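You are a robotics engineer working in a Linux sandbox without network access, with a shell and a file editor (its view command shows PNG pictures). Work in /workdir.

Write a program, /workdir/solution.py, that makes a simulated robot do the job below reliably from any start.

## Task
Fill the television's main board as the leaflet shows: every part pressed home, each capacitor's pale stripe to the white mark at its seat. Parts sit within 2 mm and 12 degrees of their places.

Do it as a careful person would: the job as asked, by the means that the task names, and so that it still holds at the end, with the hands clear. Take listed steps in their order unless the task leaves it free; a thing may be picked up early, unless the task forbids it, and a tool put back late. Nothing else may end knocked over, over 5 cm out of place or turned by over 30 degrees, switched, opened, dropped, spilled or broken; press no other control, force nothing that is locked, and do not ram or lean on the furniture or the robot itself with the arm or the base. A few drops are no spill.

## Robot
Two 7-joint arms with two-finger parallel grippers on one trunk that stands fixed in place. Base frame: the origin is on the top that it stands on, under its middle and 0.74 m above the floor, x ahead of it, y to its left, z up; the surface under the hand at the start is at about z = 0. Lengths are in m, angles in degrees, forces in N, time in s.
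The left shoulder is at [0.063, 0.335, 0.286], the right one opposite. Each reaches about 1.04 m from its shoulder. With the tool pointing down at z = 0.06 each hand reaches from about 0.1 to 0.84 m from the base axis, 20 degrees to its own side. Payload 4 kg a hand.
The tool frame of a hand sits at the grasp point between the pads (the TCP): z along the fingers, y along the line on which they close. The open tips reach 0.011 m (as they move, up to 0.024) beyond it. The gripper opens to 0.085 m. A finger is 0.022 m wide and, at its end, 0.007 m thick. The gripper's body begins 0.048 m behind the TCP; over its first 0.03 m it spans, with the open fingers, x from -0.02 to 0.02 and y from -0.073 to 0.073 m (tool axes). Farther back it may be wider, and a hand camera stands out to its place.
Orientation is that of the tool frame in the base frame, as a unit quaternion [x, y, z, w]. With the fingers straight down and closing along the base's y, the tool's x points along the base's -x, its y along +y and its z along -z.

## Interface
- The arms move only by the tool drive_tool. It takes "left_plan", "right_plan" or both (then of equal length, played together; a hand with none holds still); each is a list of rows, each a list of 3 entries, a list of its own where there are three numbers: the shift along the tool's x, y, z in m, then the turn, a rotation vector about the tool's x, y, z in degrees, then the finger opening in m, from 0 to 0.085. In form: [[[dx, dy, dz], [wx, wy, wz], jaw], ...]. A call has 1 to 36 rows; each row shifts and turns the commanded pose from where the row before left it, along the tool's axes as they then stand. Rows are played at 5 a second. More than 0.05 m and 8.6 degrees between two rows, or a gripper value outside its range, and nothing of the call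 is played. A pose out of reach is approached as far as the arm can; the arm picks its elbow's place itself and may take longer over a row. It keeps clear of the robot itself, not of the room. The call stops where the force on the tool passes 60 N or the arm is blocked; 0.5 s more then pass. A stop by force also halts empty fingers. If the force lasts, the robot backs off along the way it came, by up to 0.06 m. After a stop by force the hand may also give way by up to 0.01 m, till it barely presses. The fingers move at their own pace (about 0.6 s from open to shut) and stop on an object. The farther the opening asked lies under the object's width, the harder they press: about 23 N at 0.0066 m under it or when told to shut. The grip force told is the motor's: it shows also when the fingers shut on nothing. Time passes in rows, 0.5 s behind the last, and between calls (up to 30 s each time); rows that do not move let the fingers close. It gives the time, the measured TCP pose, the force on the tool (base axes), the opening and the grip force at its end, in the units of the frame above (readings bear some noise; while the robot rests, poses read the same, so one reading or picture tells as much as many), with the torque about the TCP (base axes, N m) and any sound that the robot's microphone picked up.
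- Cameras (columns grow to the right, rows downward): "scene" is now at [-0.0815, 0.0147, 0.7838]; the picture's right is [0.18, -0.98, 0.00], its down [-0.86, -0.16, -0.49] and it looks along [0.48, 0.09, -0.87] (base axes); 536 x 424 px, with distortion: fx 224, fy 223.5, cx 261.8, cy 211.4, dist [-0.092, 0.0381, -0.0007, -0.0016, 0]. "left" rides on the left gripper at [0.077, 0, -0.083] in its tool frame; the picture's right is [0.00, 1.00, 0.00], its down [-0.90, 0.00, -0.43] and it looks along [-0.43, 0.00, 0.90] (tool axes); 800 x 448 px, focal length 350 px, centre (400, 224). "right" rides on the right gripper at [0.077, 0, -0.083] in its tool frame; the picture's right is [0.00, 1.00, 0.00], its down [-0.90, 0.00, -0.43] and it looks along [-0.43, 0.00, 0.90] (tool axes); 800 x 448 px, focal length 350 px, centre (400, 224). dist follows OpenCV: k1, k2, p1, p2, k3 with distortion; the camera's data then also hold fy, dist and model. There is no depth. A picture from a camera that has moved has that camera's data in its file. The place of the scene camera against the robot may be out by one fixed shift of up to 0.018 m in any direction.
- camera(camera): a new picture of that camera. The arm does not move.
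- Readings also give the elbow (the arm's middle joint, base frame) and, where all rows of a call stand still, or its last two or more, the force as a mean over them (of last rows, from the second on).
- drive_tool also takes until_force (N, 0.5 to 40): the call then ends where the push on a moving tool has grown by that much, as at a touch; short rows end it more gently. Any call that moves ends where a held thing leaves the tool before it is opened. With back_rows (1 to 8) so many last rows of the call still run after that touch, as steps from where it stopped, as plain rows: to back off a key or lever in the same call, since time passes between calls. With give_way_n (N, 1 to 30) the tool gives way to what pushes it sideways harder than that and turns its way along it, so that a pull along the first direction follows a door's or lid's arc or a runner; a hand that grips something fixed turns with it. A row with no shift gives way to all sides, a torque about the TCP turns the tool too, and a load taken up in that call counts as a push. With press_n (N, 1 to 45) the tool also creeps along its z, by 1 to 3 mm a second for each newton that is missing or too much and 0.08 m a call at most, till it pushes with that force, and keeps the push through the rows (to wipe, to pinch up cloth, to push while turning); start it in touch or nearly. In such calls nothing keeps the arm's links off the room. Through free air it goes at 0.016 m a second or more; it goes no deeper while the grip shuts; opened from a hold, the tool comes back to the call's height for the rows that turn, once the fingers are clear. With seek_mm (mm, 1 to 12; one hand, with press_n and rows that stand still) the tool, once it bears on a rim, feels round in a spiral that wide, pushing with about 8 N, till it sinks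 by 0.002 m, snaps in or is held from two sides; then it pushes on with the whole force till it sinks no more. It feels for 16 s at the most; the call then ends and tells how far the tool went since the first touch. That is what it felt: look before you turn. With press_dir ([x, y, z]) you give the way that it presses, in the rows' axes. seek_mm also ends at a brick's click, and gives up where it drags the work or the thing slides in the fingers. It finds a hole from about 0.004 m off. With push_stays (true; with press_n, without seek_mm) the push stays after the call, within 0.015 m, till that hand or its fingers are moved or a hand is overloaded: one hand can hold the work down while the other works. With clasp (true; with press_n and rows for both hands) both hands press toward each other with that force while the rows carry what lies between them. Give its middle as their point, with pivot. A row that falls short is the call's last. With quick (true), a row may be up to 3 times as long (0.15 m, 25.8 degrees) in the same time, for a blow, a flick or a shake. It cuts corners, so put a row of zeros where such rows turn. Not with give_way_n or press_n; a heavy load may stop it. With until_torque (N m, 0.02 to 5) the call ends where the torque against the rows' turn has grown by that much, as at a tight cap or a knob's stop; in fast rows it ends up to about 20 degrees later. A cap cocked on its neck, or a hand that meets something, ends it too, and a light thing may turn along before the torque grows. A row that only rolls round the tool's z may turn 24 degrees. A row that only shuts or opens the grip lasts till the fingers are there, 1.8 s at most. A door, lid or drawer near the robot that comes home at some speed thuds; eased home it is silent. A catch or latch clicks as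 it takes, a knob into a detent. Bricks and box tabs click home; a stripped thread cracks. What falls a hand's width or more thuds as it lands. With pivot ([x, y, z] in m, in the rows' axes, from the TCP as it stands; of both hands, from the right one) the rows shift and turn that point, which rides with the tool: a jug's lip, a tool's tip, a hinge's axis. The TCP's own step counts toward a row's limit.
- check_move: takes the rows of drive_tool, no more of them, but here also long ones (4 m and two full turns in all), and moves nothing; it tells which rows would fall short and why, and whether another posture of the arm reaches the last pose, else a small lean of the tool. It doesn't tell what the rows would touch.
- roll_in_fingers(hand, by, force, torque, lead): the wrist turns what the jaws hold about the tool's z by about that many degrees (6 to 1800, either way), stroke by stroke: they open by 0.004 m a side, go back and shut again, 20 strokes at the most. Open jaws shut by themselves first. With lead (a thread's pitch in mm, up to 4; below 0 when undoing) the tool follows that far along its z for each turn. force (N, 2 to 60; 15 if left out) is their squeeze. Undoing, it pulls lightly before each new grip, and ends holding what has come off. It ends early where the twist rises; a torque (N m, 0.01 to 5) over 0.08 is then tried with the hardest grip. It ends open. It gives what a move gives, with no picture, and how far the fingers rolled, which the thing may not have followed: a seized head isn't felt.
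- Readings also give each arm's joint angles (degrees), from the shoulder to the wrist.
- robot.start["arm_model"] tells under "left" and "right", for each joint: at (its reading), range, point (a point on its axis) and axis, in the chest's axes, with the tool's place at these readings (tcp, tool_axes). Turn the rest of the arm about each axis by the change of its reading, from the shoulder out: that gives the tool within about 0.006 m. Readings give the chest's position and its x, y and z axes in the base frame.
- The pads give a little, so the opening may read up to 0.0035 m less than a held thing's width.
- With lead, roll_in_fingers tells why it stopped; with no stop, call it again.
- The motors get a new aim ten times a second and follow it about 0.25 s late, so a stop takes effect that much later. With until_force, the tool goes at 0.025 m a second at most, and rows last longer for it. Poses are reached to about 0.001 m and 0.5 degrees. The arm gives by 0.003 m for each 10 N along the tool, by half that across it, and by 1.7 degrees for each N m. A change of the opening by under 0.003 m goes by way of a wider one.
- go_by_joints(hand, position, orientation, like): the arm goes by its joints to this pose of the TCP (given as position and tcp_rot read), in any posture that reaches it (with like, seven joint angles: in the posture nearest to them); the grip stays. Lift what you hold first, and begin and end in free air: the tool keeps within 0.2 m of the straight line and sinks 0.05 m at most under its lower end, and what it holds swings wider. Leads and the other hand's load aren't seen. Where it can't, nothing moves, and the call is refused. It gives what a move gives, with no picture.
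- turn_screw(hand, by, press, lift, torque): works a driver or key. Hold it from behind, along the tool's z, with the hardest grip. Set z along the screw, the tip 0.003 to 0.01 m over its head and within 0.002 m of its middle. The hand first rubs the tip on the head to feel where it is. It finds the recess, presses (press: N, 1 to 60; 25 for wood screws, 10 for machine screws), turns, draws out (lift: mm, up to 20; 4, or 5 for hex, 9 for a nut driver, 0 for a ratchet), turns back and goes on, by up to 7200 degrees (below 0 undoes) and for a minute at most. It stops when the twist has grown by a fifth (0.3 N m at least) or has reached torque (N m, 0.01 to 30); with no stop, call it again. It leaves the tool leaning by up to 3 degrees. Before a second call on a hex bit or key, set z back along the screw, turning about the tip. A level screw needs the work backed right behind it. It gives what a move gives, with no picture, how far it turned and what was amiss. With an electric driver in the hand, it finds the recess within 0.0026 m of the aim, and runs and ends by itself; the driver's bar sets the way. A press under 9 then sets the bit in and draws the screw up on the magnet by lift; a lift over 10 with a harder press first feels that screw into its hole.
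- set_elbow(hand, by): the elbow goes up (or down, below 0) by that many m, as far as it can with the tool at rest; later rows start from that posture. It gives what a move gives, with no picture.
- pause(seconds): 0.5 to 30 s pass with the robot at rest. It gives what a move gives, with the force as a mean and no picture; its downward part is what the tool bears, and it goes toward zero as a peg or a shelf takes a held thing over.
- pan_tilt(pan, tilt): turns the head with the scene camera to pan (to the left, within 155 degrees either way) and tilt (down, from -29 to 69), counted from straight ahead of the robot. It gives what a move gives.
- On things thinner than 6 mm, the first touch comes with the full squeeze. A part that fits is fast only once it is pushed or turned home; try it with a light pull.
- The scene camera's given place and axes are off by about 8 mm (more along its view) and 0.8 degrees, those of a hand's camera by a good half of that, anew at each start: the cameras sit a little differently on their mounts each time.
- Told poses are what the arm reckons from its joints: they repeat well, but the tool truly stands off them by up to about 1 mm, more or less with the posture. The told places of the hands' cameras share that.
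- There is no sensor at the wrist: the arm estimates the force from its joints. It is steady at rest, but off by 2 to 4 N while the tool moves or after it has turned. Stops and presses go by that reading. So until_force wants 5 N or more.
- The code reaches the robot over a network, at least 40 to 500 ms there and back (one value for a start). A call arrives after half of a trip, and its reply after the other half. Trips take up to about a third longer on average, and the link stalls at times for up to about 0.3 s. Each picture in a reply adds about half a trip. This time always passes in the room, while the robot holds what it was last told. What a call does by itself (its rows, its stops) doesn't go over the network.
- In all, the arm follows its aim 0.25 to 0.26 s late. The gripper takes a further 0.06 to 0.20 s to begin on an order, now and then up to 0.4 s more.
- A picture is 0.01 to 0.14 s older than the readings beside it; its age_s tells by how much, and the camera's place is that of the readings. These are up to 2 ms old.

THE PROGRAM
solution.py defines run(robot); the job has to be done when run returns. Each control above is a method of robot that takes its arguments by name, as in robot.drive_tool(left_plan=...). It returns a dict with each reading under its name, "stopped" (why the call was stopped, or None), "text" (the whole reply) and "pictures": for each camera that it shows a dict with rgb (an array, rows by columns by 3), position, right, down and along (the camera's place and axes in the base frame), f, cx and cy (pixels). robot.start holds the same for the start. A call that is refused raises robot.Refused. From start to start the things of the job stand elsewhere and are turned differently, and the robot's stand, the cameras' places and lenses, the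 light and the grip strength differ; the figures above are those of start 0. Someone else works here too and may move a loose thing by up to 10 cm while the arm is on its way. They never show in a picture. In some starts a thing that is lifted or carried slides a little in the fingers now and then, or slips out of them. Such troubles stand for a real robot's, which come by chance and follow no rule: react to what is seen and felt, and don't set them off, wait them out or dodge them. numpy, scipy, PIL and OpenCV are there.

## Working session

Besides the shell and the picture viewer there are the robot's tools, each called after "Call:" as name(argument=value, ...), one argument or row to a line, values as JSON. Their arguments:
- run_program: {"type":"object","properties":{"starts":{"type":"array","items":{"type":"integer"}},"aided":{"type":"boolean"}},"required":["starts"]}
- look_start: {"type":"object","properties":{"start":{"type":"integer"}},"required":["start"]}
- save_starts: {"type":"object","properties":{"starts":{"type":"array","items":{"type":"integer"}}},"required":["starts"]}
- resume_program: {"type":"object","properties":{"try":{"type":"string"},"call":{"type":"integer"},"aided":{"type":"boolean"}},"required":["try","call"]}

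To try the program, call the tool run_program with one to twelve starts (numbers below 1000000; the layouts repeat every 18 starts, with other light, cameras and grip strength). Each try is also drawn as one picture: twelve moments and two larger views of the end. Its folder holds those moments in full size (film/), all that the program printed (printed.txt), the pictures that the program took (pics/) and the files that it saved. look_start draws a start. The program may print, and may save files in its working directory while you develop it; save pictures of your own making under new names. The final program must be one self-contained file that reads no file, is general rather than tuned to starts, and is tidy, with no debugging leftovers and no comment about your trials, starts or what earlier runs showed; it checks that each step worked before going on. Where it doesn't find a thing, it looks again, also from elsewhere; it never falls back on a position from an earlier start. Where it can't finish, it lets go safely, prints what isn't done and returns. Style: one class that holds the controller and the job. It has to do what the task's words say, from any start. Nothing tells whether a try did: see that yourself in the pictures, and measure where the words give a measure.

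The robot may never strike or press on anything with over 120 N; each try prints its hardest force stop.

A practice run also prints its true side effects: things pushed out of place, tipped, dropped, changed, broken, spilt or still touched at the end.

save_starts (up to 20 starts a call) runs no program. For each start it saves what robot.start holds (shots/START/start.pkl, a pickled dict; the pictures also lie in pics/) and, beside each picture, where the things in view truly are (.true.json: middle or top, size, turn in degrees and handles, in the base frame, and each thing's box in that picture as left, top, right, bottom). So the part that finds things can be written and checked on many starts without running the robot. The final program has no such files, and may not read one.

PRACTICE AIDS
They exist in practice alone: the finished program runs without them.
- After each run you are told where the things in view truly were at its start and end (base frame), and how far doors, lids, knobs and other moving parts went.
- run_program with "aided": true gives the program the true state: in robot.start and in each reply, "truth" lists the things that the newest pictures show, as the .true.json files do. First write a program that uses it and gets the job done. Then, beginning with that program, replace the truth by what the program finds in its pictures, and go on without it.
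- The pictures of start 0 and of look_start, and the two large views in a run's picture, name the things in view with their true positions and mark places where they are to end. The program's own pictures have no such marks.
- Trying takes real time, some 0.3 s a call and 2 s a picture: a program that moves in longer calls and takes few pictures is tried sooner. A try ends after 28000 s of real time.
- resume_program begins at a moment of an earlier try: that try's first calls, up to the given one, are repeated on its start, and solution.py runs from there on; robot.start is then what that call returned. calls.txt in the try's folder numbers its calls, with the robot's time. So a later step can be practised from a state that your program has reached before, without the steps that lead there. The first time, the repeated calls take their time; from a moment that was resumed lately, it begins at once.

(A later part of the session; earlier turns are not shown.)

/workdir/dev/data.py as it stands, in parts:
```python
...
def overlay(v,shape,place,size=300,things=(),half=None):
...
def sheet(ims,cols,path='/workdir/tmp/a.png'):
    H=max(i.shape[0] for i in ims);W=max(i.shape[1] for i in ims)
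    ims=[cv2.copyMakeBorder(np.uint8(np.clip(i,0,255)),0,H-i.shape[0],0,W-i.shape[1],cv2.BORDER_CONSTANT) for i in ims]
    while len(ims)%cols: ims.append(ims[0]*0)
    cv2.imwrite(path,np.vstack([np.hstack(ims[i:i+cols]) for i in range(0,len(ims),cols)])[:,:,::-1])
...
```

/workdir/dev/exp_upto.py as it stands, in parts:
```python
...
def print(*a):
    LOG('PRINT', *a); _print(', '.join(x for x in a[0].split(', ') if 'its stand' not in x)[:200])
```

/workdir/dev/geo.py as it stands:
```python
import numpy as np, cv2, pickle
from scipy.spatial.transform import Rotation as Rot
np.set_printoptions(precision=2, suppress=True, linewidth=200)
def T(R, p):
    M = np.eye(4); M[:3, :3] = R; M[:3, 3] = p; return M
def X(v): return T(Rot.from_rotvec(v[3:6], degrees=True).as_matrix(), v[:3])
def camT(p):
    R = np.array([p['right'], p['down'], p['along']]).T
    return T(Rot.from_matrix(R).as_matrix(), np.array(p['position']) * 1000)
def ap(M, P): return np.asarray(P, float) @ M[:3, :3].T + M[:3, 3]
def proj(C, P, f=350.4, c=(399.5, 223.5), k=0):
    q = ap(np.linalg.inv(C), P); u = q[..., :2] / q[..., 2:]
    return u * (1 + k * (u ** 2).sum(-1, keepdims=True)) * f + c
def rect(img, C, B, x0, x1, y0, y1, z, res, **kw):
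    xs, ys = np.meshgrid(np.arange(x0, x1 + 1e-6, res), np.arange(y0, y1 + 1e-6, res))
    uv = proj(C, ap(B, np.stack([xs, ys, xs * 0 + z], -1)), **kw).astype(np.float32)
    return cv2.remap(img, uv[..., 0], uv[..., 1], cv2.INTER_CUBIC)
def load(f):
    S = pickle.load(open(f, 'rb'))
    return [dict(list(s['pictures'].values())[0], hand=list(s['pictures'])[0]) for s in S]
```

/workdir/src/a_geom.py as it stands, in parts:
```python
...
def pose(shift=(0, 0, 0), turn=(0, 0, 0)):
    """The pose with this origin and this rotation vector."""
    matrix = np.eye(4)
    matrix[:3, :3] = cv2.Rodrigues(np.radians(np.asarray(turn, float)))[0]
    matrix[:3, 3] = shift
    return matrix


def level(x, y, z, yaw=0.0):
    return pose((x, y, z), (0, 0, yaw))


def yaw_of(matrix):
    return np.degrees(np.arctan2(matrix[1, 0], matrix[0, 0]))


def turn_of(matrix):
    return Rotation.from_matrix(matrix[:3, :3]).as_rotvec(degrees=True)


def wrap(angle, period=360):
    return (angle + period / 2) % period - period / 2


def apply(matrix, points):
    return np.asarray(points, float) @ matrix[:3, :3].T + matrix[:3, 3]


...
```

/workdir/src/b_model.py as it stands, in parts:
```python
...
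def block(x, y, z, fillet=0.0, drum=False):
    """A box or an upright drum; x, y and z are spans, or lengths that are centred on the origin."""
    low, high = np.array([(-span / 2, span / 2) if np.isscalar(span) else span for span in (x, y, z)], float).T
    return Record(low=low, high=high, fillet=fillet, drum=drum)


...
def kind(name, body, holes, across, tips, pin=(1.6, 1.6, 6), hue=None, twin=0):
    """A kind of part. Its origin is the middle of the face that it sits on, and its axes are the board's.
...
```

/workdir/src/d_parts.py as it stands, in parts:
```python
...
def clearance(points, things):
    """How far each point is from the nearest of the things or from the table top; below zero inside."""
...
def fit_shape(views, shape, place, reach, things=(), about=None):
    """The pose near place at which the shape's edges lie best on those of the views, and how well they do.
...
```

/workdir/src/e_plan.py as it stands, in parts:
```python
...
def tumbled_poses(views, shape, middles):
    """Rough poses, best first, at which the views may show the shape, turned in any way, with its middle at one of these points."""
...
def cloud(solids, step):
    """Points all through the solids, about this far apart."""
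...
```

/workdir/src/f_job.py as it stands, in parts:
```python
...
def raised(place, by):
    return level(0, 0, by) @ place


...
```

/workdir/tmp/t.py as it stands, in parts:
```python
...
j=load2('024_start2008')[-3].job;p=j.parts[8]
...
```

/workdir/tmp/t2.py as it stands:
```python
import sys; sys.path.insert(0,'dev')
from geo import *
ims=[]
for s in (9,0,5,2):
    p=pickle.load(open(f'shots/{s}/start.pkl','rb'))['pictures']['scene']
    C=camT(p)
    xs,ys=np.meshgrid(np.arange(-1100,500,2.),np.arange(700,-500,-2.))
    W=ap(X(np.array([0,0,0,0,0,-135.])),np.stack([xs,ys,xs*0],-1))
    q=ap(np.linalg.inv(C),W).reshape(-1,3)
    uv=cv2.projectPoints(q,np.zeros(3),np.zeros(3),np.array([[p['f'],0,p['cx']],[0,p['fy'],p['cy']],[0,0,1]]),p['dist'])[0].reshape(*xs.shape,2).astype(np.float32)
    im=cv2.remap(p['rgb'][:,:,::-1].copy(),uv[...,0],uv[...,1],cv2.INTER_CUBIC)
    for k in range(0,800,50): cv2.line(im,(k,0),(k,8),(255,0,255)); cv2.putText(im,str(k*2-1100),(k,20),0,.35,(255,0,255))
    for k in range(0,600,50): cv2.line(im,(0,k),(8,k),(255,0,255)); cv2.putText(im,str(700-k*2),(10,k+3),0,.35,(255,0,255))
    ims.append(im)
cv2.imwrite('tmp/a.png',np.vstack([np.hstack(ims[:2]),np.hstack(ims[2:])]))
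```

```bash
cd /workdir && sed -n 276,350p src/f_job.py; cat tmp/t.py; cat dev/data.py dev/ed.py dev/rec.sh dev/lg.sh dev/tail.py
```

```text
                return view
        raise RuntimeError("the main board is not to be seen")

    # ------------------------------------------------------------ finding the parts

    def left_in(self, stand):
        return [part for part in self.parts if part.stand == stand and part.state == "in its stand"]

    def fit_stand(self, view, number, place):
        """The pose near place at which the view shows this stand with the parts that are left in it, and how well it does."""
        shape = assembly(STAND, [(part.cell, part.kind) for part in self.left_in(number)])
        return fit_shape([view], shape, place, (4, 4, 0, 0, 0, 2))

    def see_stand(self, view, square, numbers):
        """Tells which of the stands the square is, by the parts in it, and notes where these are."""
        fits = []
        for number, turn in product(numbers, range(0, 360, 90)):
            stand, quality = self.fit_stand(view, number, square @ level(0, 0, 0, turn))
            shift = inv(self.stands.get(number, stand)) @ stand
            if norm(shift[:3, 3]) < 150 and abs(yaw_of(shift)) < 45:
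                fits.append((quality, stand, number))
        quality, stand, number = max(fits, key=lambda fit: fit[0], default=(0, None, None))
        LOG("stand", [round(float(fit[0]), 2) for fit in fits], fits and stand[:3, 3])  #DEV
        if quality < 0.3 or (number not in self.stands and quality < 1.2 * np.median([fit[0] for fit in fits])):
            return None
        self.stands[number] = stand
        self.sort_cards(view, stand, [part for part in self.left_in(number) if part.kind.hue is not None])
        for part in self.left_in(number):
            part.place = stand @ pose(part.cell)
            part.top = top_of(view, part.kind, part.place)
        return number

    @staticmethod
    def sort_cards(view, stand, cards):
        """Gives each card the slot in which its colour is seen."""
        slots = [(card.cell, np.median(top_of(view, card.kind, stand @ pose(card.cell)), 0) @ [0, 1, 1j]) for card in cards]
        hues = np.exp(-1j * np.radians([card.kind.hue for card in cards]))
        LOG("cards", np.angle([slot[1] for slot in slots], deg=True), np.abs([slot[1] for slot in slots]))  #DEV
        for card, (cell, _) in zip(cards, max(permutations(slots), key=lambda order: np.real(hues @ [slot[1] for slot in order]))):
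            card.cell = cell

    def find_stands(self, numbers):
        """Looks for these stands from above the board, then from places round it."""
        missing, z = set(numbers), self.board[2, 3] - BOARD_HEIGHT + STAND_HEIGHT
        for x, y in ((0, 0), (-260, 0), (180, 0), (0, -150), (-260, -200), (0, 100)):
            view = self.look_at(apply(self.board, (x, y, 0)), 440, yaw_of(self.board) - 90, jaw=0)
            for square in wooden_squares(view, z, [(self.board, BOARD)])[:3]:
                missing.discard(self.see_stand(view, square, missing))
                if not missing:
                    return
        raise RuntimeError("a stand with parts is not to be seen")

    def see_part(self, part, view, reach):
        """The part's pose within reach of where it is thought to be, or None if the view does not show it there."""
        place = self.place_of(part)
        about = level(*apply(place, part.kind.middle), yaw_of(place))
        found, quality = fit_shape([view], part.kind, place, reach, self.things(part), about)
        LOG("see", part.kind.name, (inv(place) @ found)[:3, 3], turn_of(inv(place) @ found), quality)  #DEV
        return found if quality > 0.4 else None

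    def see_load(self, view, gripped, freely):
        """Updates how the part sits in the fingers: it may have slid up or down since it was gripped, or freely along the pads."""
        shape, place = self.held.kind, view.tool @ gripped
        about = place @ level(0, 0, 0, np.degrees(np.arctan2(-gripped[1, 0], gripped[1, 1])))
        found, quality = fit_shape([view], shape, place, (5 * freely, 1, 16, 0, 12 * freely, 0), about=about)
        if shape.striped:
            found = found @ level(0, 0, 0, pale_turn([view], shape, found))
        LOG("load", (inv(about) @ found @ inv(place) @ about)[:3, 3], turn_of(inv(place) @ found), quality)  #DEV
        self.hold = inv(view.tool) @ found if quality > 0.3 else gripped

    def within_reach(self, points):
        """Which points are on the table round the work and clear of the robot's own feet."""
        x, y, _ = np.moveaxis(apply(inv(self.board), points), -1, 0)
        left, right, trunk = (norm(points[..., :2] - foot, axis=-1) for foot in (*SHOULDERS.values(), (0, 0)))
        return (abs(x) < 560) & (y > -330) & (points[..., 0] > -60) & (left > 200) & (right > 100) & (trunk > 55)
exec(open('dev/data.py').read())
import json
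F=sorted(glob.glob('runs/023_start2008/pics/*left.png'))
C=[int(l.split()[0]) for l in open('runs/023_start2008/calls.txt') if 'camera' in l]
j=load2('024_start2008')[-3].job;p=j.parts[8]
def view(c,jaw=60):
    f=F[C.index(c)+1];d=json.load(open(f[:-3]+'json'))
    told=pose(np.multiply(d['position'],1000),turn_of(np.transpose([d[n] for n in ('right','down','along')])));tool=told@inv(MOUNT)
    return View(rgb8=cv2.imread(f)[...,::-1].copy(),told=told,camera=told@j.mount_error,tool=tool,focal=d['f'],centre=np.array([d['cx'],d['cy']])-.5,fingers=[(tool,finger_solids(jaw))])
V=[view(c) for c in (176,179,182,185)];c=gaze(V[0],20);T=j.things(p);print(c,[x for x in C if 185<x<382])
m=c+cloud([block(44,44,(-14,50))],2.5)
P,q=fit_tumbled(V,p.kind,m,T,(apply(j.board,p.seat[:3,3]),apply(j.stands[p.stand],p.cell)));print(q,apply(P,p.kind.middle),P[2,:3])
for R in tumbled_poses(V,p.kind,m)[:5]:
    G,q=fit_shape(V,p.kind,R,(3,3,3,12,12,12),T,R@pose(p.kind.middle));print(round(q,2),apply(G,p.kind.middle),G[2,:3],clearance(apply(G,cloud(p.kind.body,8)),T).min().round(1))
sheet([overlay(v,p.kind,P,200,T) for v in V+[view(381)]],5)
import pickle, sys, time
for f in ('a_geom','b_model','c_board','d_parts','e_plan','f_job'):
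    try: exec(open(f'/workdir/src/{f}.py').read())
    except FileNotFoundError: pass
np.set_printoptions(precision=2, suppress=True, linewidth=200)
import functools
class View:
    def __init__(s,**k): s.__dict__.update(k)
    @property
    @functools.lru_cache(24)
    def rgb(s): return np.float32(s.rgb8)
    @property
    @functools.lru_cache(24)
    def tone(s): return tone_of(s.rgb)
def overlay(v,shape,place,size=300,things=(),half=None):
    P,_=outline(shape,apply(inv(place),v.camera[:3,3]));P=apply(place,P).reshape(-1,3)
    U=project(v,P);c=(U.min(0)+U.max(0))/2;h=half or np.ptp(U,axis=0).max()/2+6
    U=U[~hidden(v,P,[(place,shape.solids),*v.fingers,*things])]
    k=size/2/h
    im=cv2.warpAffine(v.rgb8,np.array([[k,0,size/2-k*c[0]],[0,k,size/2-k*c[1]]]),(size,size),flags=cv2.INTER_CUBIC)
    im=np.uint8((im/255)**.7*255)
    for u in (U-c)*k+size/2: cv2.circle(im,tuple(np.int32(u*16)),10,(255,0,255),-1,cv2.LINE_AA,4)
    return im
def load(f, mounts=None):
    out=[]
    for s in pickle.load(open(f,'rb')):
        h=list(s['pictures'])[0]; p=s['pictures'][h]
        told = pose(np.array(p['position']) * 1000, Rotation.from_matrix(np.array([p['right'], p['down'], p['along']]).T).as_rotvec(degrees=True))
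        m=mounts[h] if mounts else s['mount']
        v=View(rgb8=p['rgb'], told=told, camera=told@m, focal=p['f'], centre=np.array([p['cx'], p['cy']]) - .5, tag=s.get('tag',''), truth=s.get('truth'), hand=h)
        if 'state' in s:
            st=s['state']; v.tool=pose(np.array(st[h + '_position']) * 1000, Rotation.from_quat(st[h + '_tcp_rot']).as_rotvec(degrees=True)); v.jaw=st[h+'_width']*1000
        else:
            v.tool=told@inv(np.array([[0,-.903,-.43,77],[1,0,0,0],[0,-.43,.903,-83],[0,0,0,1]])); v.jaw=85
        v.fingers=[(v.tool,finger_solids(v.jaw))]
        out.append(v)
    return out
def sheet(ims,cols,path='/workdir/tmp/a.png'):
    H=max(i.shape[0] for i in ims);W=max(i.shape[1] for i in ims)
    ims=[cv2.copyMakeBorder(np.uint8(np.clip(i,0,255)),0,H-i.shape[0],0,W-i.shape[1],cv2.BORDER_CONSTANT) for i in ims]
    while len(ims)%cols: ims.append(ims[0]*0)
    cv2.imwrite(path,np.vstack([np.hstack(ims[i:i+cols]) for i in range(0,len(ims),cols)])[:,:,::-1])
def load_start(s):
    d=pickle.load(open(f'/workdir/shots/{s}/start.pkl','rb'));out=[]
    for h in ('left','right'):
        p=d['pictures'][h]
        told = pose(np.array(p['position']) * 1000, Rotation.from_matrix(np.array([p['right'], p['down'], p['along']]).T).as_rotvec(degrees=True))
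        tool=pose(np.array(d[h + '_position']) * 1000, Rotation.from_quat(d[h + '_tcp_rot']).as_rotvec(degrees=True))
        out.append(View(rgb8=p['rgb'],told=told,camera=told,focal=p['f'],centre=np.array([p['cx'], p['cy']]) - .5,fingers=[(tool,finger_solids(85))],tool=tool,hand=h))
    return out

def LOG(*a): pass
def load2(run):
    D=pickle.load(open(f'/workdir/runs/{run}/shots.pkl','rb'));out=[]
    for s in D['shots']:
        p=s['pic'];j=BoardFiller.__new__(BoardFiller);j.__dict__.update(pickle.loads(s['job']));j.reading=s['reading'];j.printed=D['printed']
        told=pose(np.multiply(p['position'],1000),turn_of(np.transpose([p[n] for n in ('right','down','along')])));h=s['cam']
        tool=told@inv(MOUNT)
        if not hasattr(j,'helping'): j.helping=False;j.reading_error=dict(left=getattr(j,'reading_error',np.zeros(3)),right=np.zeros(3))
        for a,b in zip(j.parts,LEAFLET): a.kind=b[0]
        out.append(View(rgb8=cv2.imdecode(p['png'],1),told=told,camera=told@j.mount_error,tool=tool,focal=p['f'],centre=np.array([p['cx'],p['cy']])-.5,fingers=[(tool,finger_solids(j.opening()))],job=j,truth=s['truth'],n=s['n'],age=p.get('age_s')))
    return out
import re,glob
def drops(pattern='011'):
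    out=[]
    for f in sorted(glob.glob(f'/workdir/runs/{pattern}*/log.txt')):
        run=f.split('/')[3];V=load2(run)
        for l in open(f):
            if l.startswith('DROP'):
                x=[float(a) for a in re.findall(r'-?\d+\.?\d*',l)];k,n0,n1=map(int,x[:3]);kind=LEAFLET[k][0]
                old=[t['centre'] for t in V[n0].truth if t['name']==kind.name]
                new=[t for v in V[n1:n1+5] for t in v.truth if t['name']==kind.name and all(norm(np.subtract(t['centre'],o))>.004 for o in old)]
                out.append(Record(run=run,k=k,kind=kind,before=V[n0],seen=V[n0+1],after=V[n1],close=V[n1+1:n1+5],spots=np.reshape(x[3:],(-1,3)),true=new[-1] if new else None))
    return out

def sub(path, *pairs):
    s=open(path).read()
    for a,b in zip(pairs[::2],pairs[1::2]):
        assert s.count(a)==1,(path,a,s.count(a))
        s=s.replace(a,b)
    open(path,'w').write(s)
def between(path,a,b,new):
    s=open(path).read();i=s.index(a);j=s.index(b,i+1) if b else len(s)
    open(path,'w').write(s[:i]+new+s[j:])
#!/bin/sh
for f in /workdir/runs/$1*/log.txt; do echo == $f; awk '/^#[0-9]+ [0-9]/{n=$1} /^PRINT|^tumbled|^grip False|^DROP|^round|seek|leant|out of reach/{print n, $0}' $f | grep -v "set_e\|DROPPED" | sed "s/F \[[^]]*\]//; s/drive {'left_plan'//; s/ \+/ /g; s/q \[[^]]*\]//" | cut -c1-${2:-130}; done
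#!/bin/sh
awk -v a=$2 -v b=$3 '/^#[0-9]+ /{n=substr($1,2)+0} n>=a&&n<=b' /workdir/runs/$1/log.txt | sed "s/drive {'//; s/_plan'//; s/ \+/ /g" | cut -c1-${4:-170} | head -70


import pickle, time, traceback
np.set_printoptions(precision=2, suppress=True, linewidth=250)
LINES = []
def LOG(*a):
    LINES.append(' '.join('%.2f' % x if isinstance(x, (float, np.floating)) else str(x) for x in a))
_print = print
def print(*a):
    LOG('PRINT', *a); sum(l.startswith('PRINT') for l in LINES) < 9 and _print(*a)
class Spy:
    def __init__(s, robot): s.r = robot; s.start = robot.start; s.Refused = robot.Refused; s.n = 0; s.shots = []; s.job = None
    def __getattr__(s, name):
        def call(**k):
            r = getattr(s.r, name)(**k); s.n += 1; j = s.job
            if name == 'camera':
                p = dict(list(r['pictures'].values())[0]); p['png'] = cv2.imencode('.png', p.pop('rgb'))[1]
                s.shots.append(dict(n=s.n, cam=k['camera'], pic=p, truth=r.get('truth'), reading={a: b for a, b in j.reading.items() if a not in ('pictures', 'arm_model')},
                    job=pickle.dumps({a: b for a, b in vars(j).items() if a not in ('robot', 'reading', 'printed', 'overview', 'surveys', 'setbacks')})))
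                LOG('#%d picture %d' % (s.n, len(s.shots) - 1))
                if r.get('truth') and j.held:
                    P = j.place_of(j.held); K = j.held.kind
                    for t in r['truth']:
                        d = apply(inv(P), np.array(t['centre']) * 1000) - (0, 0, (K.height - K.pins) / 2)
                        if t['name'] == K.name and norm(d) < 25: LOG('  true load', d, 'yaw', wrap(t['yaw'] - yaw_of(P)), 'tilt', t['tilt'])
            elif name == 'check_move':
                if 'fall short' in r['text']: LOG('#%d check' % s.n, r['text'][:300])
            else:
                extra = [l[:300].replace('the force on the tool changed by as much as was asked','touch').split('; the commanded')[0] for l in r['text'].split('\n') if not l.startswith(('left_', 'right_', 'chest', 'head', 't:', 'left joints', 'right joints'))]
                h = k.get('hand', 'right' if 'right_plan' in k else 'left')
                LOG('#%d' % s.n, r['t'], name[:5], {a: (len(b) if 'plan' in a else b) for a, b in k.items() if a not in ('press_dir', 'position', 'orientation', 'like')}, np.array(r[h + '_position']) * 1000, 'F', r[h + '_contact_force'], 'w', r[h + '_width'] * 1000, r[h + '_grip_force'], 'q', np.int32(r[h + '_joint angles']), *extra)
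            return r
        return call
def run(robot):
    spy = Spy(robot); spy.job = job = BoardFiller(spy); t = time.time()
    try: job.run()
    except Exception: _print(traceback.format_exc()[-900:])
    finally:
        _print('t', job.reading['t'], 'calls', spy.n, 'pics', len(spy.shots), 'real', round(time.time() - t), 'cpu', round(time.process_time()))
        pickle.dump(dict(shots=spy.shots, printed=job.printed), open('shots.pkl', 'wb')); open('log.txt', 'w').write('\n'.join(LINES) + '\n')
```

```bash
cd /workdir && ls runs | tail -20; cat runs/023*2008*/printed.txt; cat dev/exp_drop.py
```

```text
020_start110
020_start111
021_start16
021_start17
022_start16
022_start17
023_start112
023_start113
023_start114
023_start115
023_start116
023_start117
023_start2008
023_start3053
023_start4172
023_start5019
023_start6244
023_start7327
024_start2008
025_start2008
yellow signal card: it slipped out of the fingers
yellow signal card: the right hand did not close on it
yellow signal card: the right hand did not close on it
yellow signal card: the right hand did not close on it
yellow signal card: the right hand did not close on it
yellow signal card: the right hand did not close on it
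yellow signal card: the right hand did not close on it
yellow signal card: the right hand did not close on it
All parts are pressed home.

def drop_insert(self, part):
    k = [p is part for p in self.parts].index(True)
    if not hasattr(self, 'rng'):
        self.rng = np.random.default_rng(int(self.robot.start['pictures']['left']['rgb'].sum()) % 100000); self.phase = self.rng.integers(EVERY)
    if (k + self.phase) % EVERY or part.strayed: return INSERT(self, part)
    goal = self.board @ part.seat @ inv(self.hold)
    if self.rng.random() < 0.15:
        self.travel(goal); self.move(raised(goal, self.rng.uniform(15, 70)))
    else:
        f = self.rng.uniform(0, 1); t = self.tool(); t[:3, 3] += f * (goal - t)[:3, 3]; self.travel(t)
    LOG('DROP', k); self.held = None
    self.move(level(*self.rng.normal(0, 6, 2), 0) @ self.tool(), jaw=self.opening() + 20, pace=2.5); self.move(rest=3)
    part.place, part.state = self.tool() @ self.hold, 'lost'
    raise RuntimeError('DROPPED')
INSERT, BoardFiller.insert = BoardFiller.insert, drop_insert
def short_install(self, part):
    if [p is part for p in self.parts].index(True) in ONLY and self.reading['t'] < LIMIT and all(p.state != 'in the right hand' for p in self.parts): INSTALL(self, part)
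INSTALL, BoardFiller.install = BoardFiller.install, short_install
def print(*a):
    LOG('PRINT', *a)
    if 'Not done' in a[0] or 'All parts' in a[0] or 'Stopped' in a[0]: _print(', '.join(x for x in a[0].split(', ') if 'its stand' not in x)[:300])
EVERY, ONLY, LIMIT = 1, (5, 14, 15, 16), 2000
```

```bash
cd /workdir && cat src/a_geom.py src/b_model.py src/d_parts.py
```

```text
"""Fills the television's main board in the order of the leaflet.

Lengths are in millimetres and angles in degrees; a pose is a 4 x 4 matrix.
"""
from contextlib import suppress
from itertools import chain, islice, permutations, product
from types import SimpleNamespace as Record

import cv2
import numpy as np
from numpy.lib.stride_tricks import sliding_window_view
from numpy.linalg import inv, norm
from scipy.optimize import least_squares
from scipy.spatial.distance import cdist
from scipy.spatial.transform import Rotation


# ---------------------------------------------------------------- poses and pictures

def pose(shift=(0, 0, 0), turn=(0, 0, 0)):
    """The pose with this origin and this rotation vector."""
    matrix = np.eye(4)
    matrix[:3, :3] = cv2.Rodrigues(np.radians(np.asarray(turn, float)))[0]
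    matrix[:3, 3] = shift
    return matrix


def level(x, y, z, yaw=0.0):
    return pose((x, y, z), (0, 0, yaw))


def yaw_of(matrix):
    return np.degrees(np.arctan2(matrix[1, 0], matrix[0, 0]))


def turn_of(matrix):
    return Rotation.from_matrix(matrix[:3, :3]).as_rotvec(degrees=True)


def wrap(angle, period=360):
    return (angle + period / 2) % period - period / 2


def apply(matrix, points):
    return np.asarray(points, float) @ matrix[:3, :3].T + matrix[:3, 3]


def project(view, points, camera=None):
    """The pixels at which the view shows these points."""
    seen = apply(inv(view.camera if camera is None else camera), points)
    return seen[..., :2] / np.maximum(seen[..., 2:], 1.0) * view.focal + view.centre


def sample(image, pixels):
    pixels = pixels.astype(np.float32)
    return cv2.remap(image, pixels[..., 0], pixels[..., 1], cv2.INTER_LINEAR, borderMode=cv2.BORDER_REPLICATE)


def in_frame(view, pixels, margin=3):
    size = np.array(view.rgb.shape[1::-1])
    return ((pixels >= margin) & (pixels < size - 1 - margin)).all(-1)


def grid(half_x, half_y, step):
    """Points of the plane z = 0 round the origin; rows go along y, columns along x."""
    x, y = (np.arange(-round(half / step), round(half / step) + 1) * step for half in (half_x, half_y))
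    x, y = np.meshgrid(x, y)
    return np.stack([x, y, 0 * x], -1)


def peak_offset(before, peak, after):
    return 0.5 * (before - after) / np.minimum(before + after - 2 * peak, -1e-9)



# ---------------------------------------------------------------- the things of the job

def block(x, y, z, fillet=0.0, drum=False):
    """A box or an upright drum; x, y and z are spans, or lengths that are centred on the origin."""
    low, high = np.array([(-span / 2, span / 2) if np.isscalar(span) else span for span in (x, y, z)], float).T
    return Record(low=low, high=high, fillet=fillet, drum=drum)


def drum(diameter, z, fillet=0.0, at=(0, 0)):
    return block(*[(c - diameter / 2, c + diameter / 2) for c in at], z, fillet, drum=True)


def kind(name, body, holes, across, tips, pin=(1.6, 1.6, 6), hue=None, twin=0):
    """A kind of part. Its origin is the middle of the face that it sits on, and its axes are the board's.

    It has a pin for each of the holes. The fingers close on the first solid of its body along the axis `across`,
    with their tips at the height `tips`. Turned by `twin` it looks much the same, but its pins do not fit.
    """
    pins = [block((x - pin[0] / 2, x + pin[0] / 2), (y - pin[1] / 2, y + pin[1] / 2), (-pin[2], 0)) for x, y in holes]
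    height = max(solid.high[2] for solid in body)
    return Record(name=name, body=body, solids=body + pins, holes=holes, across=across, tips=tips, pins=pin[2], hue=hue, twin=twin,
                  striped=body[0].drum, height=height, middle=np.array([0, 0, height / 2]), size=body[0].high - body[0].low)


def capacitor(name, diameter, height):
    body = [drum(diameter, (0, height), 1.5), drum(0.62 * diameter, (height, height + 0.2))]
    return kind(name, body, [(-5, 0), (5, 0)], 1, height - 22)


def card(colour, hue):
    body = [block(11.9, 47.6, (28.7, 43.7), 1.2), block(1.6, 47, (1.5, 28.7)), block(5.5, 48, (0, 1.5))]
    return kind(colour + " signal card", body, [(0, 0)], 0, 27, pin=(1.6, 40, 8), hue=hue)


FUSE = kind("fuse carrier", [block(11, 27.2, (0, 12.4), 0.8), block(5, 20.4, (12, 17.3), 1.2), block(4.4, 9.2, (17.1, 17.3))],
            [(0, -8), (0, 8)], 0, 3, (1.6, 5, 6))
COIL = kind("coil can", [block(13.7, 13.7, (0, 21.8), 0.5), drum(5.8, (22, 22.2))], [(-4, 0), (4, 0)], 0, 5, twin=90)
RELAY = kind("relay", [block(21.1, 15.9, (0, 21.3), 0.8)], [(-7, -4), (-7, 4), (7, 0)], 1, 5, twin=180)
DELAY = kind("delay line", [block(36.7, 8.9, (0, 27.4), 0.8)], [(-14, 0), (14, 0)], 1, 7)
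SHORT, TALL = capacitor("short capacitor", 21.8, 29.8), capacitor("tall capacitor", 24.6, 39.8)
YELLOW, BLUE, RED, GREEN = card("yellow", 80), card("blue", -110), card("red", 30), card("green", 160)
FINS = [block((x - 0.8, x + 0.8), (0, 13.2), (0, 44.2)) for x in 8.1 * np.r_[-2:3]]
SINK = kind("heat sink", [block(34, (-3, 0), (0, 44.2)), block(15.6, (-7.8, -3), (7, 27), 0.5), *FINS],
            [(-14, -1.5), (14, -1.5), (0, 8)], 0, 25)
TUNER = kind("tuner can", [block(57.9, 15.9, (0, 39), 0.5), drum(9.3, (39, 50.6), 0.5, (-19, 0))],
             [(-25, 0), (12, 0), (25, 0)], 1, 17)
LINE = kind("line transformer", [block(39.6, 33.6, (0, 49.2), 4.0), block((-29.8, -19.8), 9.8, (2, 48.7), 0.5),
                                 block((19.8, 31), 21.8, (5, 41.7), 1.0), drum(13.3, (55.7, 63.4), 1.5, (-9.4, 4.4))],
            [(-14, -9), (-14, 9), (13, 0)], 1, 25)

# In the leaflet's order: the kind, its seat on the board, its stand, and the column and row of the holes cut for it there.
LEAFLET = [(FUSE, (78, -61, 0), 1, (-1, -1)), (FUSE, (113, -61, 0), 1, (1, 0)),
           (COIL, (-36, -8, 0), 0, (0, 0)), (COIL, (0, -8, 0), 0, (1, -1)),
           (RELAY, (-47, -61, 0), 1, (0, -1)), (DELAY, (-100, -61, 0), 0, (-1, -1)),
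           (SHORT, (-3, -59, 0), 1, (-1, 0)), (SHORT, (39, -59, 0), 1, (1, -1)),
           (YELLOW, (-112, 55, 10.3), 0, (1, 1)), (BLUE, (-78, 55, 10.3), 0, (-1, 0)),
           (RED, (-44, 55, 10.3), 0, (0, 1)), (GREEN, (-10, 55, 10.3), 0, (1, 0)),
           (TALL, (52, -7, 0), 1, (0, 0)), (TALL, (100, -7, 0), 1, (-1, 1)),
           (SINK, (34, 57, 0), 0, (-1, 1)), (TUNER, (-96, -8, 0), 0, (0, -1)),
           (LINE, (97, 57, 0), 1, (1, 1))]
HOLES = [(np.add(seat, (x, y, 0.0)), 1.6 * (shape is FUSE)) for shape, seat, *_ in LEAFLET for x, y in shape.holes if not seat[2]]
BOARD_HEIGHT, STAND_HEIGHT, STAND_PITCH = 19.0, 12.5, np.array([66, 68])
BOARD = [block(294, 192, (-BOARD_HEIGHT, -0.2)), *[block((x - 5, x + 5), (29.5, 80.5), (0, 10)) for x in (-112, -78, -44, -10)]]
STAND = [block(206, 206, (-STAND_HEIGHT, -0.2))]
EASEL, EASEL_LEAN = [block(640, (0, 200), (0, 330))], 33
PRINT_STEP = 0.5

# ---------------------------------------------------------------- seeing the parts

STRETCH = np.linspace(-0.42, 0.42, 6)


def stretches(start, end, length):
    """Samples of a span, cut into stretches of about this length."""
    count = max(1, round(abs(end - start) / length))
    return start + (np.arange(count)[:, None] + 0.5 + STRETCH) * (end - start) / count


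def creases(solid):
    """Stretches of a solid's edges: points on the fillet's axis, and the normals of the two faces that meet there."""
    middle, half, axes = (solid.low + solid.high) / 2, (solid.high - solid.low) / 2 - solid.fillet, np.eye(3)
    flat = half[2] < 0.3
    if solid.drum:
        angle = stretches(0, 2 * np.pi, min(0.8, 7 / half[0]))
        outward = np.stack([np.cos(angle), np.sin(angle), 0 * angle], -1)
        found = [(middle + outward * half[0] + side * axes[2] * half[2], outward, side * axes[2])
                 for side in ((1,) if flat else (1, -1))]
    else:
        found = [(middle + (a + b) * half + stretches(0.5 - half[i], half[i] - 0.5, 8)[..., None] * axes[i], a, b)
                 for i in range(3) if half[i] > 1.1
                 for a in (axes[i - 1], -axes[i - 1]) for b in (axes[i - 2], -axes[i - 2])
                 if not (flat and (a + b)[2] < 0)]
    return np.concatenate([np.broadcast_arrays(*edge) for edge in found], 1)


def corners(solids):
    return np.array([corner for solid in solids for corner in product(*zip(solid.low, solid.high))])


def unit(vectors):
    return vectors / np.maximum(norm(vectors, axis=-1, keepdims=True), 1e-9)


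def dot(a, b):
    return (a * b).sum(-1, keepdims=True)


def outline(shape, eye):
    """Stretches of the edges that face an eye at this place in the shape's frame, as points and tangents."""
    points, tangents = [], []
    for solid in shape.solids:
        axis, a, b = creases(solid)
        sight, tangent = unit(eye - axis), np.cross(a, b)
        faces = (dot(a, sight) > 0) * 1 + (dot(b, sight) > 0)
        rim = unit(np.cross(tangent, sight))
        bulge = np.where(faces == 2, unit(a + b), rim * np.sign(dot(rim, a + b)))
        facing = (faces > 0).all((1, 2))
        points.append((axis + solid.fillet * bulge)[facing])
        tangents.append(tangent[facing])
        middle, radius = (solid.low + solid.high)[:2] / 2, (solid.high - solid.low)[0] / 2
        away, z = complex(*(eye[:2] - middle)), (solid.low[2] + solid.fillet, solid.high[2] - solid.fillet)
        if solid.drum and abs(away) > radius and z[1] - z[0] > 3:
            for angle in np.angle(away) + np.array([-1, 1]) * np.arccos(radius / abs(away)):
                points.append(stretches(*z, 8)[..., None] * [0, 0, 1] + [*middle + radius * np.array([np.cos(angle), np.sin(angle)]), 0])
                tangents.append(0 * points[-1] + [0, 0, 1])
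    return np.concatenate(points), np.concatenate(tangents)


def entry(solid, start, way, inset=0.0):
    """How far along each ray it enters the solid, in lengths of way; infinite where it misses."""
    way = np.where(abs(way) < 1e-9, 1e-9, way)
    middle, half = (solid.low + solid.high) / 2, np.maximum((solid.high - solid.low) / 2 - inset, 0)
    start = start - middle
    first, last = -start / way - abs(half / way), -start / way + abs(half / way)
    first, last = first.max(-1), last.min(-1)
    if solid.drum:
        square = (way[..., :2] ** 2).sum(-1)
        nearest = -(start * way)[..., :2].sum(-1) / square
        chord = np.sqrt(np.maximum(nearest ** 2 + (half[0] ** 2 - (start[..., :2] ** 2).sum(-1)) / square, 0))
        first, last = np.maximum(first, nearest - chord), np.minimum(last, nearest + chord)
    return np.where((first < last) & (last > 0), first, np.inf)


def hidden(view, points, things):
    """Which of the points lie behind one of the things, each given as its pose and its solids."""
    covered = np.zeros(points.shape[:-1], bool)
    for place, solids in things:
        eye = apply(inv(place), view.camera[:3, 3])
        way = apply(inv(place), points) - eye
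        for solid in solids:
            covered |= entry(solid, eye, way, 0.1 + 0.32 * solid.fillet) < 1
    return covered


def clearance(points, things):
    """How far each point is from the nearest of the things or from the table top; below zero inside."""
    least = points[..., 2]
    for place, solids in things:
        local = apply(inv(place), points)
        for solid in solids:
            offset, half = abs(local - (solid.low + solid.high) / 2), (solid.high - solid.low) / 2
            if solid.drum:
                offset[..., :2] = norm(offset[..., :2], axis=-1, keepdims=True) * [1, 0]
            least = np.minimum(least, norm(np.maximum(offset - half, 0), axis=-1) + np.minimum((offset - half).max(-1), 0))
    return least


def tip_reach(jaw):
    """How far the finger tips stand beyond the TCP at this opening."""
    return np.sqrt(57.2 ** 2 - (jaw / 2 - 5.2) ** 2) - 33.0


def finger_solids(jaw):
    """The fingers in the tool's frame: the pads, their backs and their links."""
    tip, pieces = tip_reach(jaw), ((22, 0.5, 7, 35, 0), (16, 6, 12.5, 40, 9), (26, 1, 15, 45, 35), (36, 1, 36, 90, 41))
    return [block(width, sorted((side * (jaw / 2 + inner), side * (jaw / 2 + outer))), (tip - back, tip - front))
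            for width, inner, outer, back, front in pieces for side in (-1, 1)]


def tone_of(rgb):
    """The picture as log brightness and two colour differences, in which a step counts alike in light and shade."""
    logs = np.log(cv2.GaussianBlur(rgb, (0, 0), 0.6) + 20)
    return logs @ np.float32([[1 / 3, 1.2, 0.6], [1 / 3, -1.2, 0.6], [1 / 3, 0, -1.2]])


def edge_profiles(view, shape, place, things, offsets):
    """The stretches of the outline that the view shows: middles, normals, and the edge's strength at these offsets (pixels)."""
    points, tangents = outline(shape, apply(inv(place), view.camera[:3, 3]))
    points, tangents = apply(place, points), tangents @ place[:3, :3].T
    pixels = project(view, points)
    normals = unit((project(view, points + tangents) - pixels)[..., ::-1] * [-1, 1])
    shown = in_frame(view, pixels) & ~hidden(view, points, [(place, shape.solids), *view.fingers, *things])
    wide = np.arange(offsets[0] - 0.75, offsets[-1] + 0.8, 0.25)
    taps = pixels[:, :, None] + wide[:, None] * normals[:, :, None]
    tones = sample(view.tone, taps.reshape(-1, len(wide), 2)).reshape(*taps.shape[:3], 3)
    tones = (tones * shown[..., None, None]).sum(1) / np.maximum(shown.sum(1), 1)[:, None, None]
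    step = norm(tones[:, 6:] - tones[:, :-6], axis=-1)
    keep = (shown.sum(1) >= 4) & (norm(pixels[:, 0] - pixels[:, -1], axis=-1) > 2.5)
    return points.mean(1)[keep], unit(normals.mean(1))[keep], (step / (step + 0.15))[keep]


def strength_at(strength, offsets, shifts):
    """The mean strength of the edges for each row of shifts."""
    return sample(np.float32(strength), np.stack(np.broadcast_arrays((shifts - offsets[0]) * 4, range(len(strength))), -1)).mean(1)


def fit_shape(views, shape, place, reach, things=(), about=None):
    """The pose near place at which the shape's edges lie best on those of the views, and how well they do.

    reach gives, for three shifts and three turns in the frame `about` (by default the shape's own), how far to look.
    A search over a lattice comes first; then each edge is drawn to the peaks that lie ever closer to it.
    """
    about = place if about is None else about
    steps = np.diag(np.array(reach, float))[np.flatnonzero(reach)]
    count = min(int(5000 ** (1 / len(steps))) | 1, 31)
    lattice = np.array(list(product(np.linspace(-1, 1, count), repeat=len(steps))))
    lever = np.radians(norm(apply(inv(about) @ place, corners(shape.solids)), axis=-1).max())
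    scale = max(view.focal / norm((place - view.camera)[:3, 3]) for view in views)
    span, change = scale * np.hypot(norm(reach[:3]), lever * norm(reach[3:])), np.zeros(len(steps))

    def moved(by):
        return about @ pose(*np.split(by @ steps, 2)) @ inv(about)

    for stage, (limit, blur) in enumerate(((span + 2, max(span / count, 1)), (4, 1))):
        offsets, rates, strength = np.arange(-round(4 * limit), round(4 * limit) + 1) / 4, [], []
        for view in views:
            points, normals, profiles = edge_profiles(view, shape, moved(change) @ place, things, offsets)
            nudged = [apply(moved(change + nudge) @ inv(moved(change)), points) for nudge in np.eye(len(steps)) / 10]
            rates += list(np.hstack([10 * dot(project(view, one) - project(view, points), normals) for one in nudged]))
            strength += list(profiles)
        if len(rates) < 6:
            return place, 0.0
        rates, strength, start = np.array(rates), np.array(strength), change
        if stage == 0:
            change = lattice[np.argmax(strength_at(strength, offsets, lattice @ rates.T) - 0.02 * (lattice ** 2).sum(1))]
        peaks = strength ** 2 * (strength == cv2.dilate(strength, np.ones((1, 5))))
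        for width in np.geomspace(blur, 0.6, 10):
            pull = peaks * np.exp(-0.5 * ((offsets - rates @ (change - start)[:, None]) / width) ** 2)
            stiffness = rates.T * pull.sum(1) @ rates
            change = np.linalg.solve(stiffness + 0.5 * np.eye(len(steps)), stiffness @ start + rates.T @ pull @ offsets)
    return moved(change) @ place, strength_at(strength, offsets, [rates @ (change - start)])[0]


def wooden_squares(view, z, things):
    """Rough poses of the squares, as large as a stand, that are warmer in colour than what lies round them."""
    step, half = 2.0, STAND[0].high[0]
    points = grid(440, 440, step) + gaze(view, z)
    pixels = project(view, points)
    shown = in_frame(view, pixels) & ~hidden(view, points, [*view.fingers, *things])
    warmth = np.where(shown, sample(view.tone, pixels)[..., 1], np.nan)
    middle, side, found = (np.array(warmth.shape) - 1) / 2, round(half / step), []
    for turn in np.arange(0, 90, 2.0):
        turned, score = cv2.warpAffine(warmth, cv2.getRotationMatrix2D(middle, turn, 1), warmth.shape, borderValue=np.nan), 0
        for axis, window in ((0, (2 * side, 2)), (1, (2, 2 * side))):
            fall = np.nan_to_num(np.roll(turned, 1, axis) - np.roll(turned, -1, axis))
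            fall = cv2.blur(np.clip(fall / 0.12, -1, 1), window)
            score += np.roll(fall, -side, axis) - np.roll(fall, side, axis)
        peaks = (score > 1.5) & (score == cv2.dilate(score, np.ones((side, side))))
        found += [(value, pose(gaze(view, z), (0, 0, turn)) @ level(*(at[::-1] - middle) * step, 0))
                  for value, at in zip(score[peaks], np.argwhere(peaks))]
    return distinct(found, half)


def distinct(scored, distance):
    """The scored poses, best first, without those that lie within this distance of a better one."""
    kept = []
    for _, place in sorted(scored, key=lambda pair: -pair[0]):
        if all(norm((place - other)[:3, 3]) > distance for other in kept):
            kept.append(place)
    return kept


def assembly(solids, members):
    """One shape made of these solids and of the members, each given as its offset and its kind."""
    return Record(solids=solids + [Record(**{**vars(solid), "low": solid.low + offset, "high": solid.high + offset})
                                   for offset, member in members for solid in member.body])


def top_of(view, shape, place):
    """The tones on the top face of a part."""
    points = grid(*shape.size[:2] / 2 - 1, 0.5).reshape(-1, 3)
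    points = points[norm(points, axis=-1) <= (points.max() if shape.body[0].drum else np.inf)]
    return sample(view.tone, project(view, apply(place, [points + (0, 0, shape.body[0].high[2])])))[0]


def pale_turn(views, shape, place):
    """By how much the pale sector on a capacitor's top is turned away from its -x, where the stripe belongs."""
    turns, window = np.arange(-180, 180), np.arange(-50, 51)
    ring = -np.outer(shape.size[0] * np.array([0.35, 0.375, 0.4]), np.exp(1j * np.radians(turns)))
    ring = apply(place, np.stack([ring.real, ring.imag, np.full(ring.shape, shape.height)], -1))
    light = np.mean([sample(view.tone, project(view, ring))[..., 0] for view in views], (0, 1))
    sectors = light[(turns[:, None] + window + 180) % 360]
    best = np.argmax(sectors @ np.where(abs(window) < 35, 1 / 69, -1 / 32))
    pale = sectors[best] > (np.median(sectors[best][20:-20]) + np.median(light)) / 2
    return turns[best] + window @ pale / max(pale.sum(), 1)
```

```bash
cd /workdir && sed -n 1,10p tmp/t.py > tmp/t2.py && cat >> tmp/t2.py <<'E'
seat=j.board@p.seat
for dz in (0,3,6,8):
  for yaw in (0,180):
    R=raised(seat,dz)@level(0,0,0,yaw)
    G,q=fit_shape(V,p.kind,R,(3,3,3,12,12,12),T,R@pose(p.kind.middle));print(dz,yaw,round(q,2),(inv(seat)@G)[:3,3],turn_of(inv(seat)@G),clearance(apply(G,cloud(p.kind.body,8)),T).min().round(1))
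print('middle',apply(G,p.kind.middle),'spot',c, 'place',apply(p.place,p.kind.middle))
m=c+cloud([block(44,44,(-16,52))],2.5)
R=tumbled_poses(V,p.kind,m)
for i,r in enumerate(R):
    if r[2,2]>.99 and abs(wrap(yaw_of(r)-yaw_of(seat),180))<10: print(i,apply(r,p.kind.middle))
sheet([overlay(v,p.kind,G,240,T) for v in V],4)
E
python3 tmp/t2.py
```

```text
[426.59 100.62  20.  ] [203, 206, 209, 212, 230, 233, 236, 239, 242, 258, 261, 264, 267, 285, 288, 291, 294, 298, 314, 317, 320, 323, 341, 344, 347, 350, 368, 371, 374, 377, 381]
0 0 0.6 [0.44 0.45 0.88] [-1.23  6.79  0.43] 0.4
0 180 0.6 [0.44 0.44 0.9 ] [ -10.69   -1.88 -179.2 ] 0.4
3 0 0.64 [1.43 0.56 3.5 ] [-0.97  3.37  0.18] 3.2
3 180 0.64 [1.42 0.55 3.52] [  -5.31   -1.52 -179.71] 3.3
6 0 0.64 [1.41 0.55 3.57] [-1.03  3.38  0.14] 3.3
6 180 0.64 [1.39 0.56 3.56] [  -5.34   -1.49 -179.75] 3.3
8 0 0.64 [1.42 0.57 3.57] [-0.86  3.37  0.25] 3.3
8 180 0.64 [1.39 0.55 3.53] [  -5.35   -1.4  -179.67] 3.3
middle [420.21  88.44  55.44] spot [426.59 100.62  20.  ] place [498.44 157.37  35.15]
0 [421.71  93.28  25.86]
1 [421.71  93.28  25.86]
```

View /workdir/tmp/a.png

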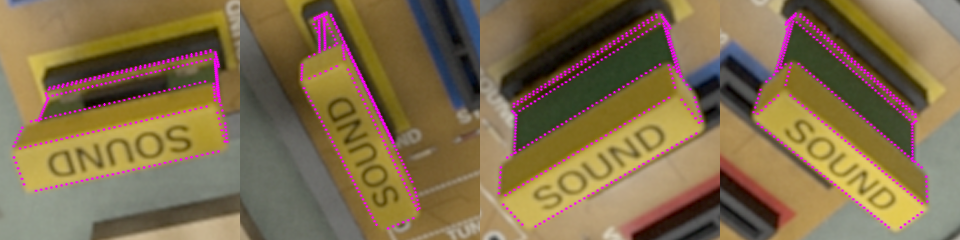

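```bash
cd /workdir && nproc && for p in $(ls runs | cut -c1-3 | sort -u); do echo -n "$p:$(cat runs/$p*/log.txt 2>/dev/null | grep -c '^tumbled')/$(cat runs/$p*/log.txt 2>/dev/null | grep -c 'true load') "; done; ls tmp dev | tr '\n' ' '
```

```text
2
002:0/0 003:0/0 004:0/0 005:0/0 006:0/0 007:0/0 008:0/0 009:0/21 010:0/251 011:0/195 012:66/53 013:0/0 014:4/4 015:9/1 016:0/0 017:55/49 018:56/2 019:47/7 020:9/0 021:17/22 022:0/24 023:0/0 024:0/9 025:0/0 dev: ba.py base.py data.py ed.py exp1.py exp_drop.py exp_move.py exp_room.py exp_upto.py geo.py lg.sh mont.py rec.sh shotmont.py stats.py tail.py  tmp: a.png b.png ba.pkl dims.py e.py final_v1.py holes.py n o1.txt o2.txt r51.pkl res45.pkl res45_0.pkl res45_1.pkl scenes0.png scenes1.png src_v10 st0.pkl t.py t1.py t10.py t11.py t12.py t13.py t14.py t2.py t3.py t4.py t40.py t41.py t42.py t43.py t44.py t45.py t46.py t47.py t5.py t50.py t51.py t52.py t53.py t54.py t55.py t56.py t57.py t6.py t7.py t8.py t9.py 
```

```bash
cd /workdir && cat tmp/t51.py | head -40; f=$(ls runs/019*/log.txt | head -1); grep -n -B14 -m1 '^tumbled' $f | cut -c1-110; ls -la runs/01[789]*/shots.pkl runs/02*/shots.pkl | wc -l
```

```text
exec(open('/workdir/dev/data.py').read())
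import collections
R=collections.defaultdict(list);S=collections.defaultdict(list)
for f in sorted(glob.glob('/workdir/runs/01[012]*/shots.pkl')):
    run=f.split('/')[3];V=load2(run)
    for i,v in enumerate(V):
        j=v.job
        if j.held and not V[i-1].job.held:
            K=j.held.kind;h0=j.hold;place=v.tool@h0
            tr=[(apply(inv(place), np.array(t['centre']) * 1000) - (0, 0, (K.height - K.pins) / 2),t) for t in v.truth if t['name']==K.name]
            tr=min(tr,key=lambda a:norm(a[0]),default=None)
            about = place @ level(0, 0, 0, np.degrees(np.arctan2(-h0[1, 0], h0[1, 1])))
            row=[]
            for reach in ((0,1,16,0,0,0),(5,1,16,0,12,0)):
                fo,q=fit_shape([v],K,place,reach,about=about)
                d=inv(about) @ fo @ inv(place) @ about
                row+=[d[0,3],d[1,3],d[2,3],turn_of(d)[1],q]
                if K.striped and not reach[0]:
                    S['hand'].append(wrap(pale_turn([v],K,fo)+yaw_of(fo)-tr[1]['yaw']))
                    u=V[i-1];p=u.job.parts[[p is j.held for p in j.parts].index(True)]
                    pl,q=fit_shape([u],K,p.place,(5,5,0,0,0,5),u.job.things(p))
                    t=min(u.truth,key=lambda t:norm(np.array(t['centre'][:2])*1000-pl[:2,3]))
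                    S['stand'].append(wrap(pale_turn([u],K,pl)+yaw_of(pl)-t['yaw']));S['q'].append(q)
            R[K.name.split(' ',1)[-1] if K.hue else K.name].append((run,i,row,tr and tr[0]))
    b=V[6].job.board
    for p in V[6].job.parts:
        if p.kind.striped: S['mark'].append(pale_turn([Record(**{**vars(u),'tone':u.tone,'camera':u.told@V[6].job.mount_error}) for u in V if u.job.board is not None and not u.job.mount_error[0,3]][-4:],p.kind,raised(b@p.seat,-p.kind.height)))
pickle.dump((R,S),open('tmp/r51.pkl','wb'))
for k in S: print(k,len(S[k]),np.mean(S[k]),np.std(S[k]),np.min(S[k]),np.max(S[k]))
for k,L in R.items():
    A=np.array([r[2] for r in L]);print(k,len(L),'med',np.median(A,0)[1:],'sd',A.std(0)[[2,5,7,8]],'gain',np.percentile(A[:,9]-A[:,4],[50,90,100]))
    for r in L:
        if abs(r[2][2])>2: print('    ',r[0],r[1],np.array(r[2])[2:],r[3])
44-PRINT delay line: DROPPED
45-#33 70.10 drive {'left_plan': 13} [405.7  95.1 404.2] F [0.2, -1.5, -1.0] w 0.00 34.60 q [ 19  15 -20  71  
46-#34 picture 10
47-board [340.41 167.21] -138.55 23263 0.74
48-spot [455.98 394.73  20.  ]
49-#49 79.60 drive {'left_plan': 10} [450.1 379.1 134.7] F [-2.5, -1.0, -0.6] w 60.80 0.00 q [-22  26 -19 110 
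50-#50 picture 11
51-#52 83.80 drive {'left_plan': 12} [472.3 386.  134.7] F [-0.1, 0.5, -0.9] w 60.80 0.00 q [ -7  26   1 107  
52-#53 picture 12
53-#55 87.90 drive {'left_plan': 12} [468.7 407.3 135. ] F [0.4, -1.5, 0.0] w 60.80 0.10 q [  5  27  23 107 -1
54-#56 picture 13
55-#58 92.10 drive {'left_plan': 12} [446.7 408.6 134.6] F [-1.6, -1.0, -0.5] w 60.80 0.00 q [ 20  29  45 112 
56-#59 picture 14
57-#60 94.50 set_e {'hand': 'left', 'by': 0.2} [446.8 408.9 134.8] F [-1.4, -0.7, -0.3] w 60.80 0.00 q [   5  
58:tumbled delay line 0.65 [454.34 410.49   3.94] [0.01 1.   0.01]
29
```

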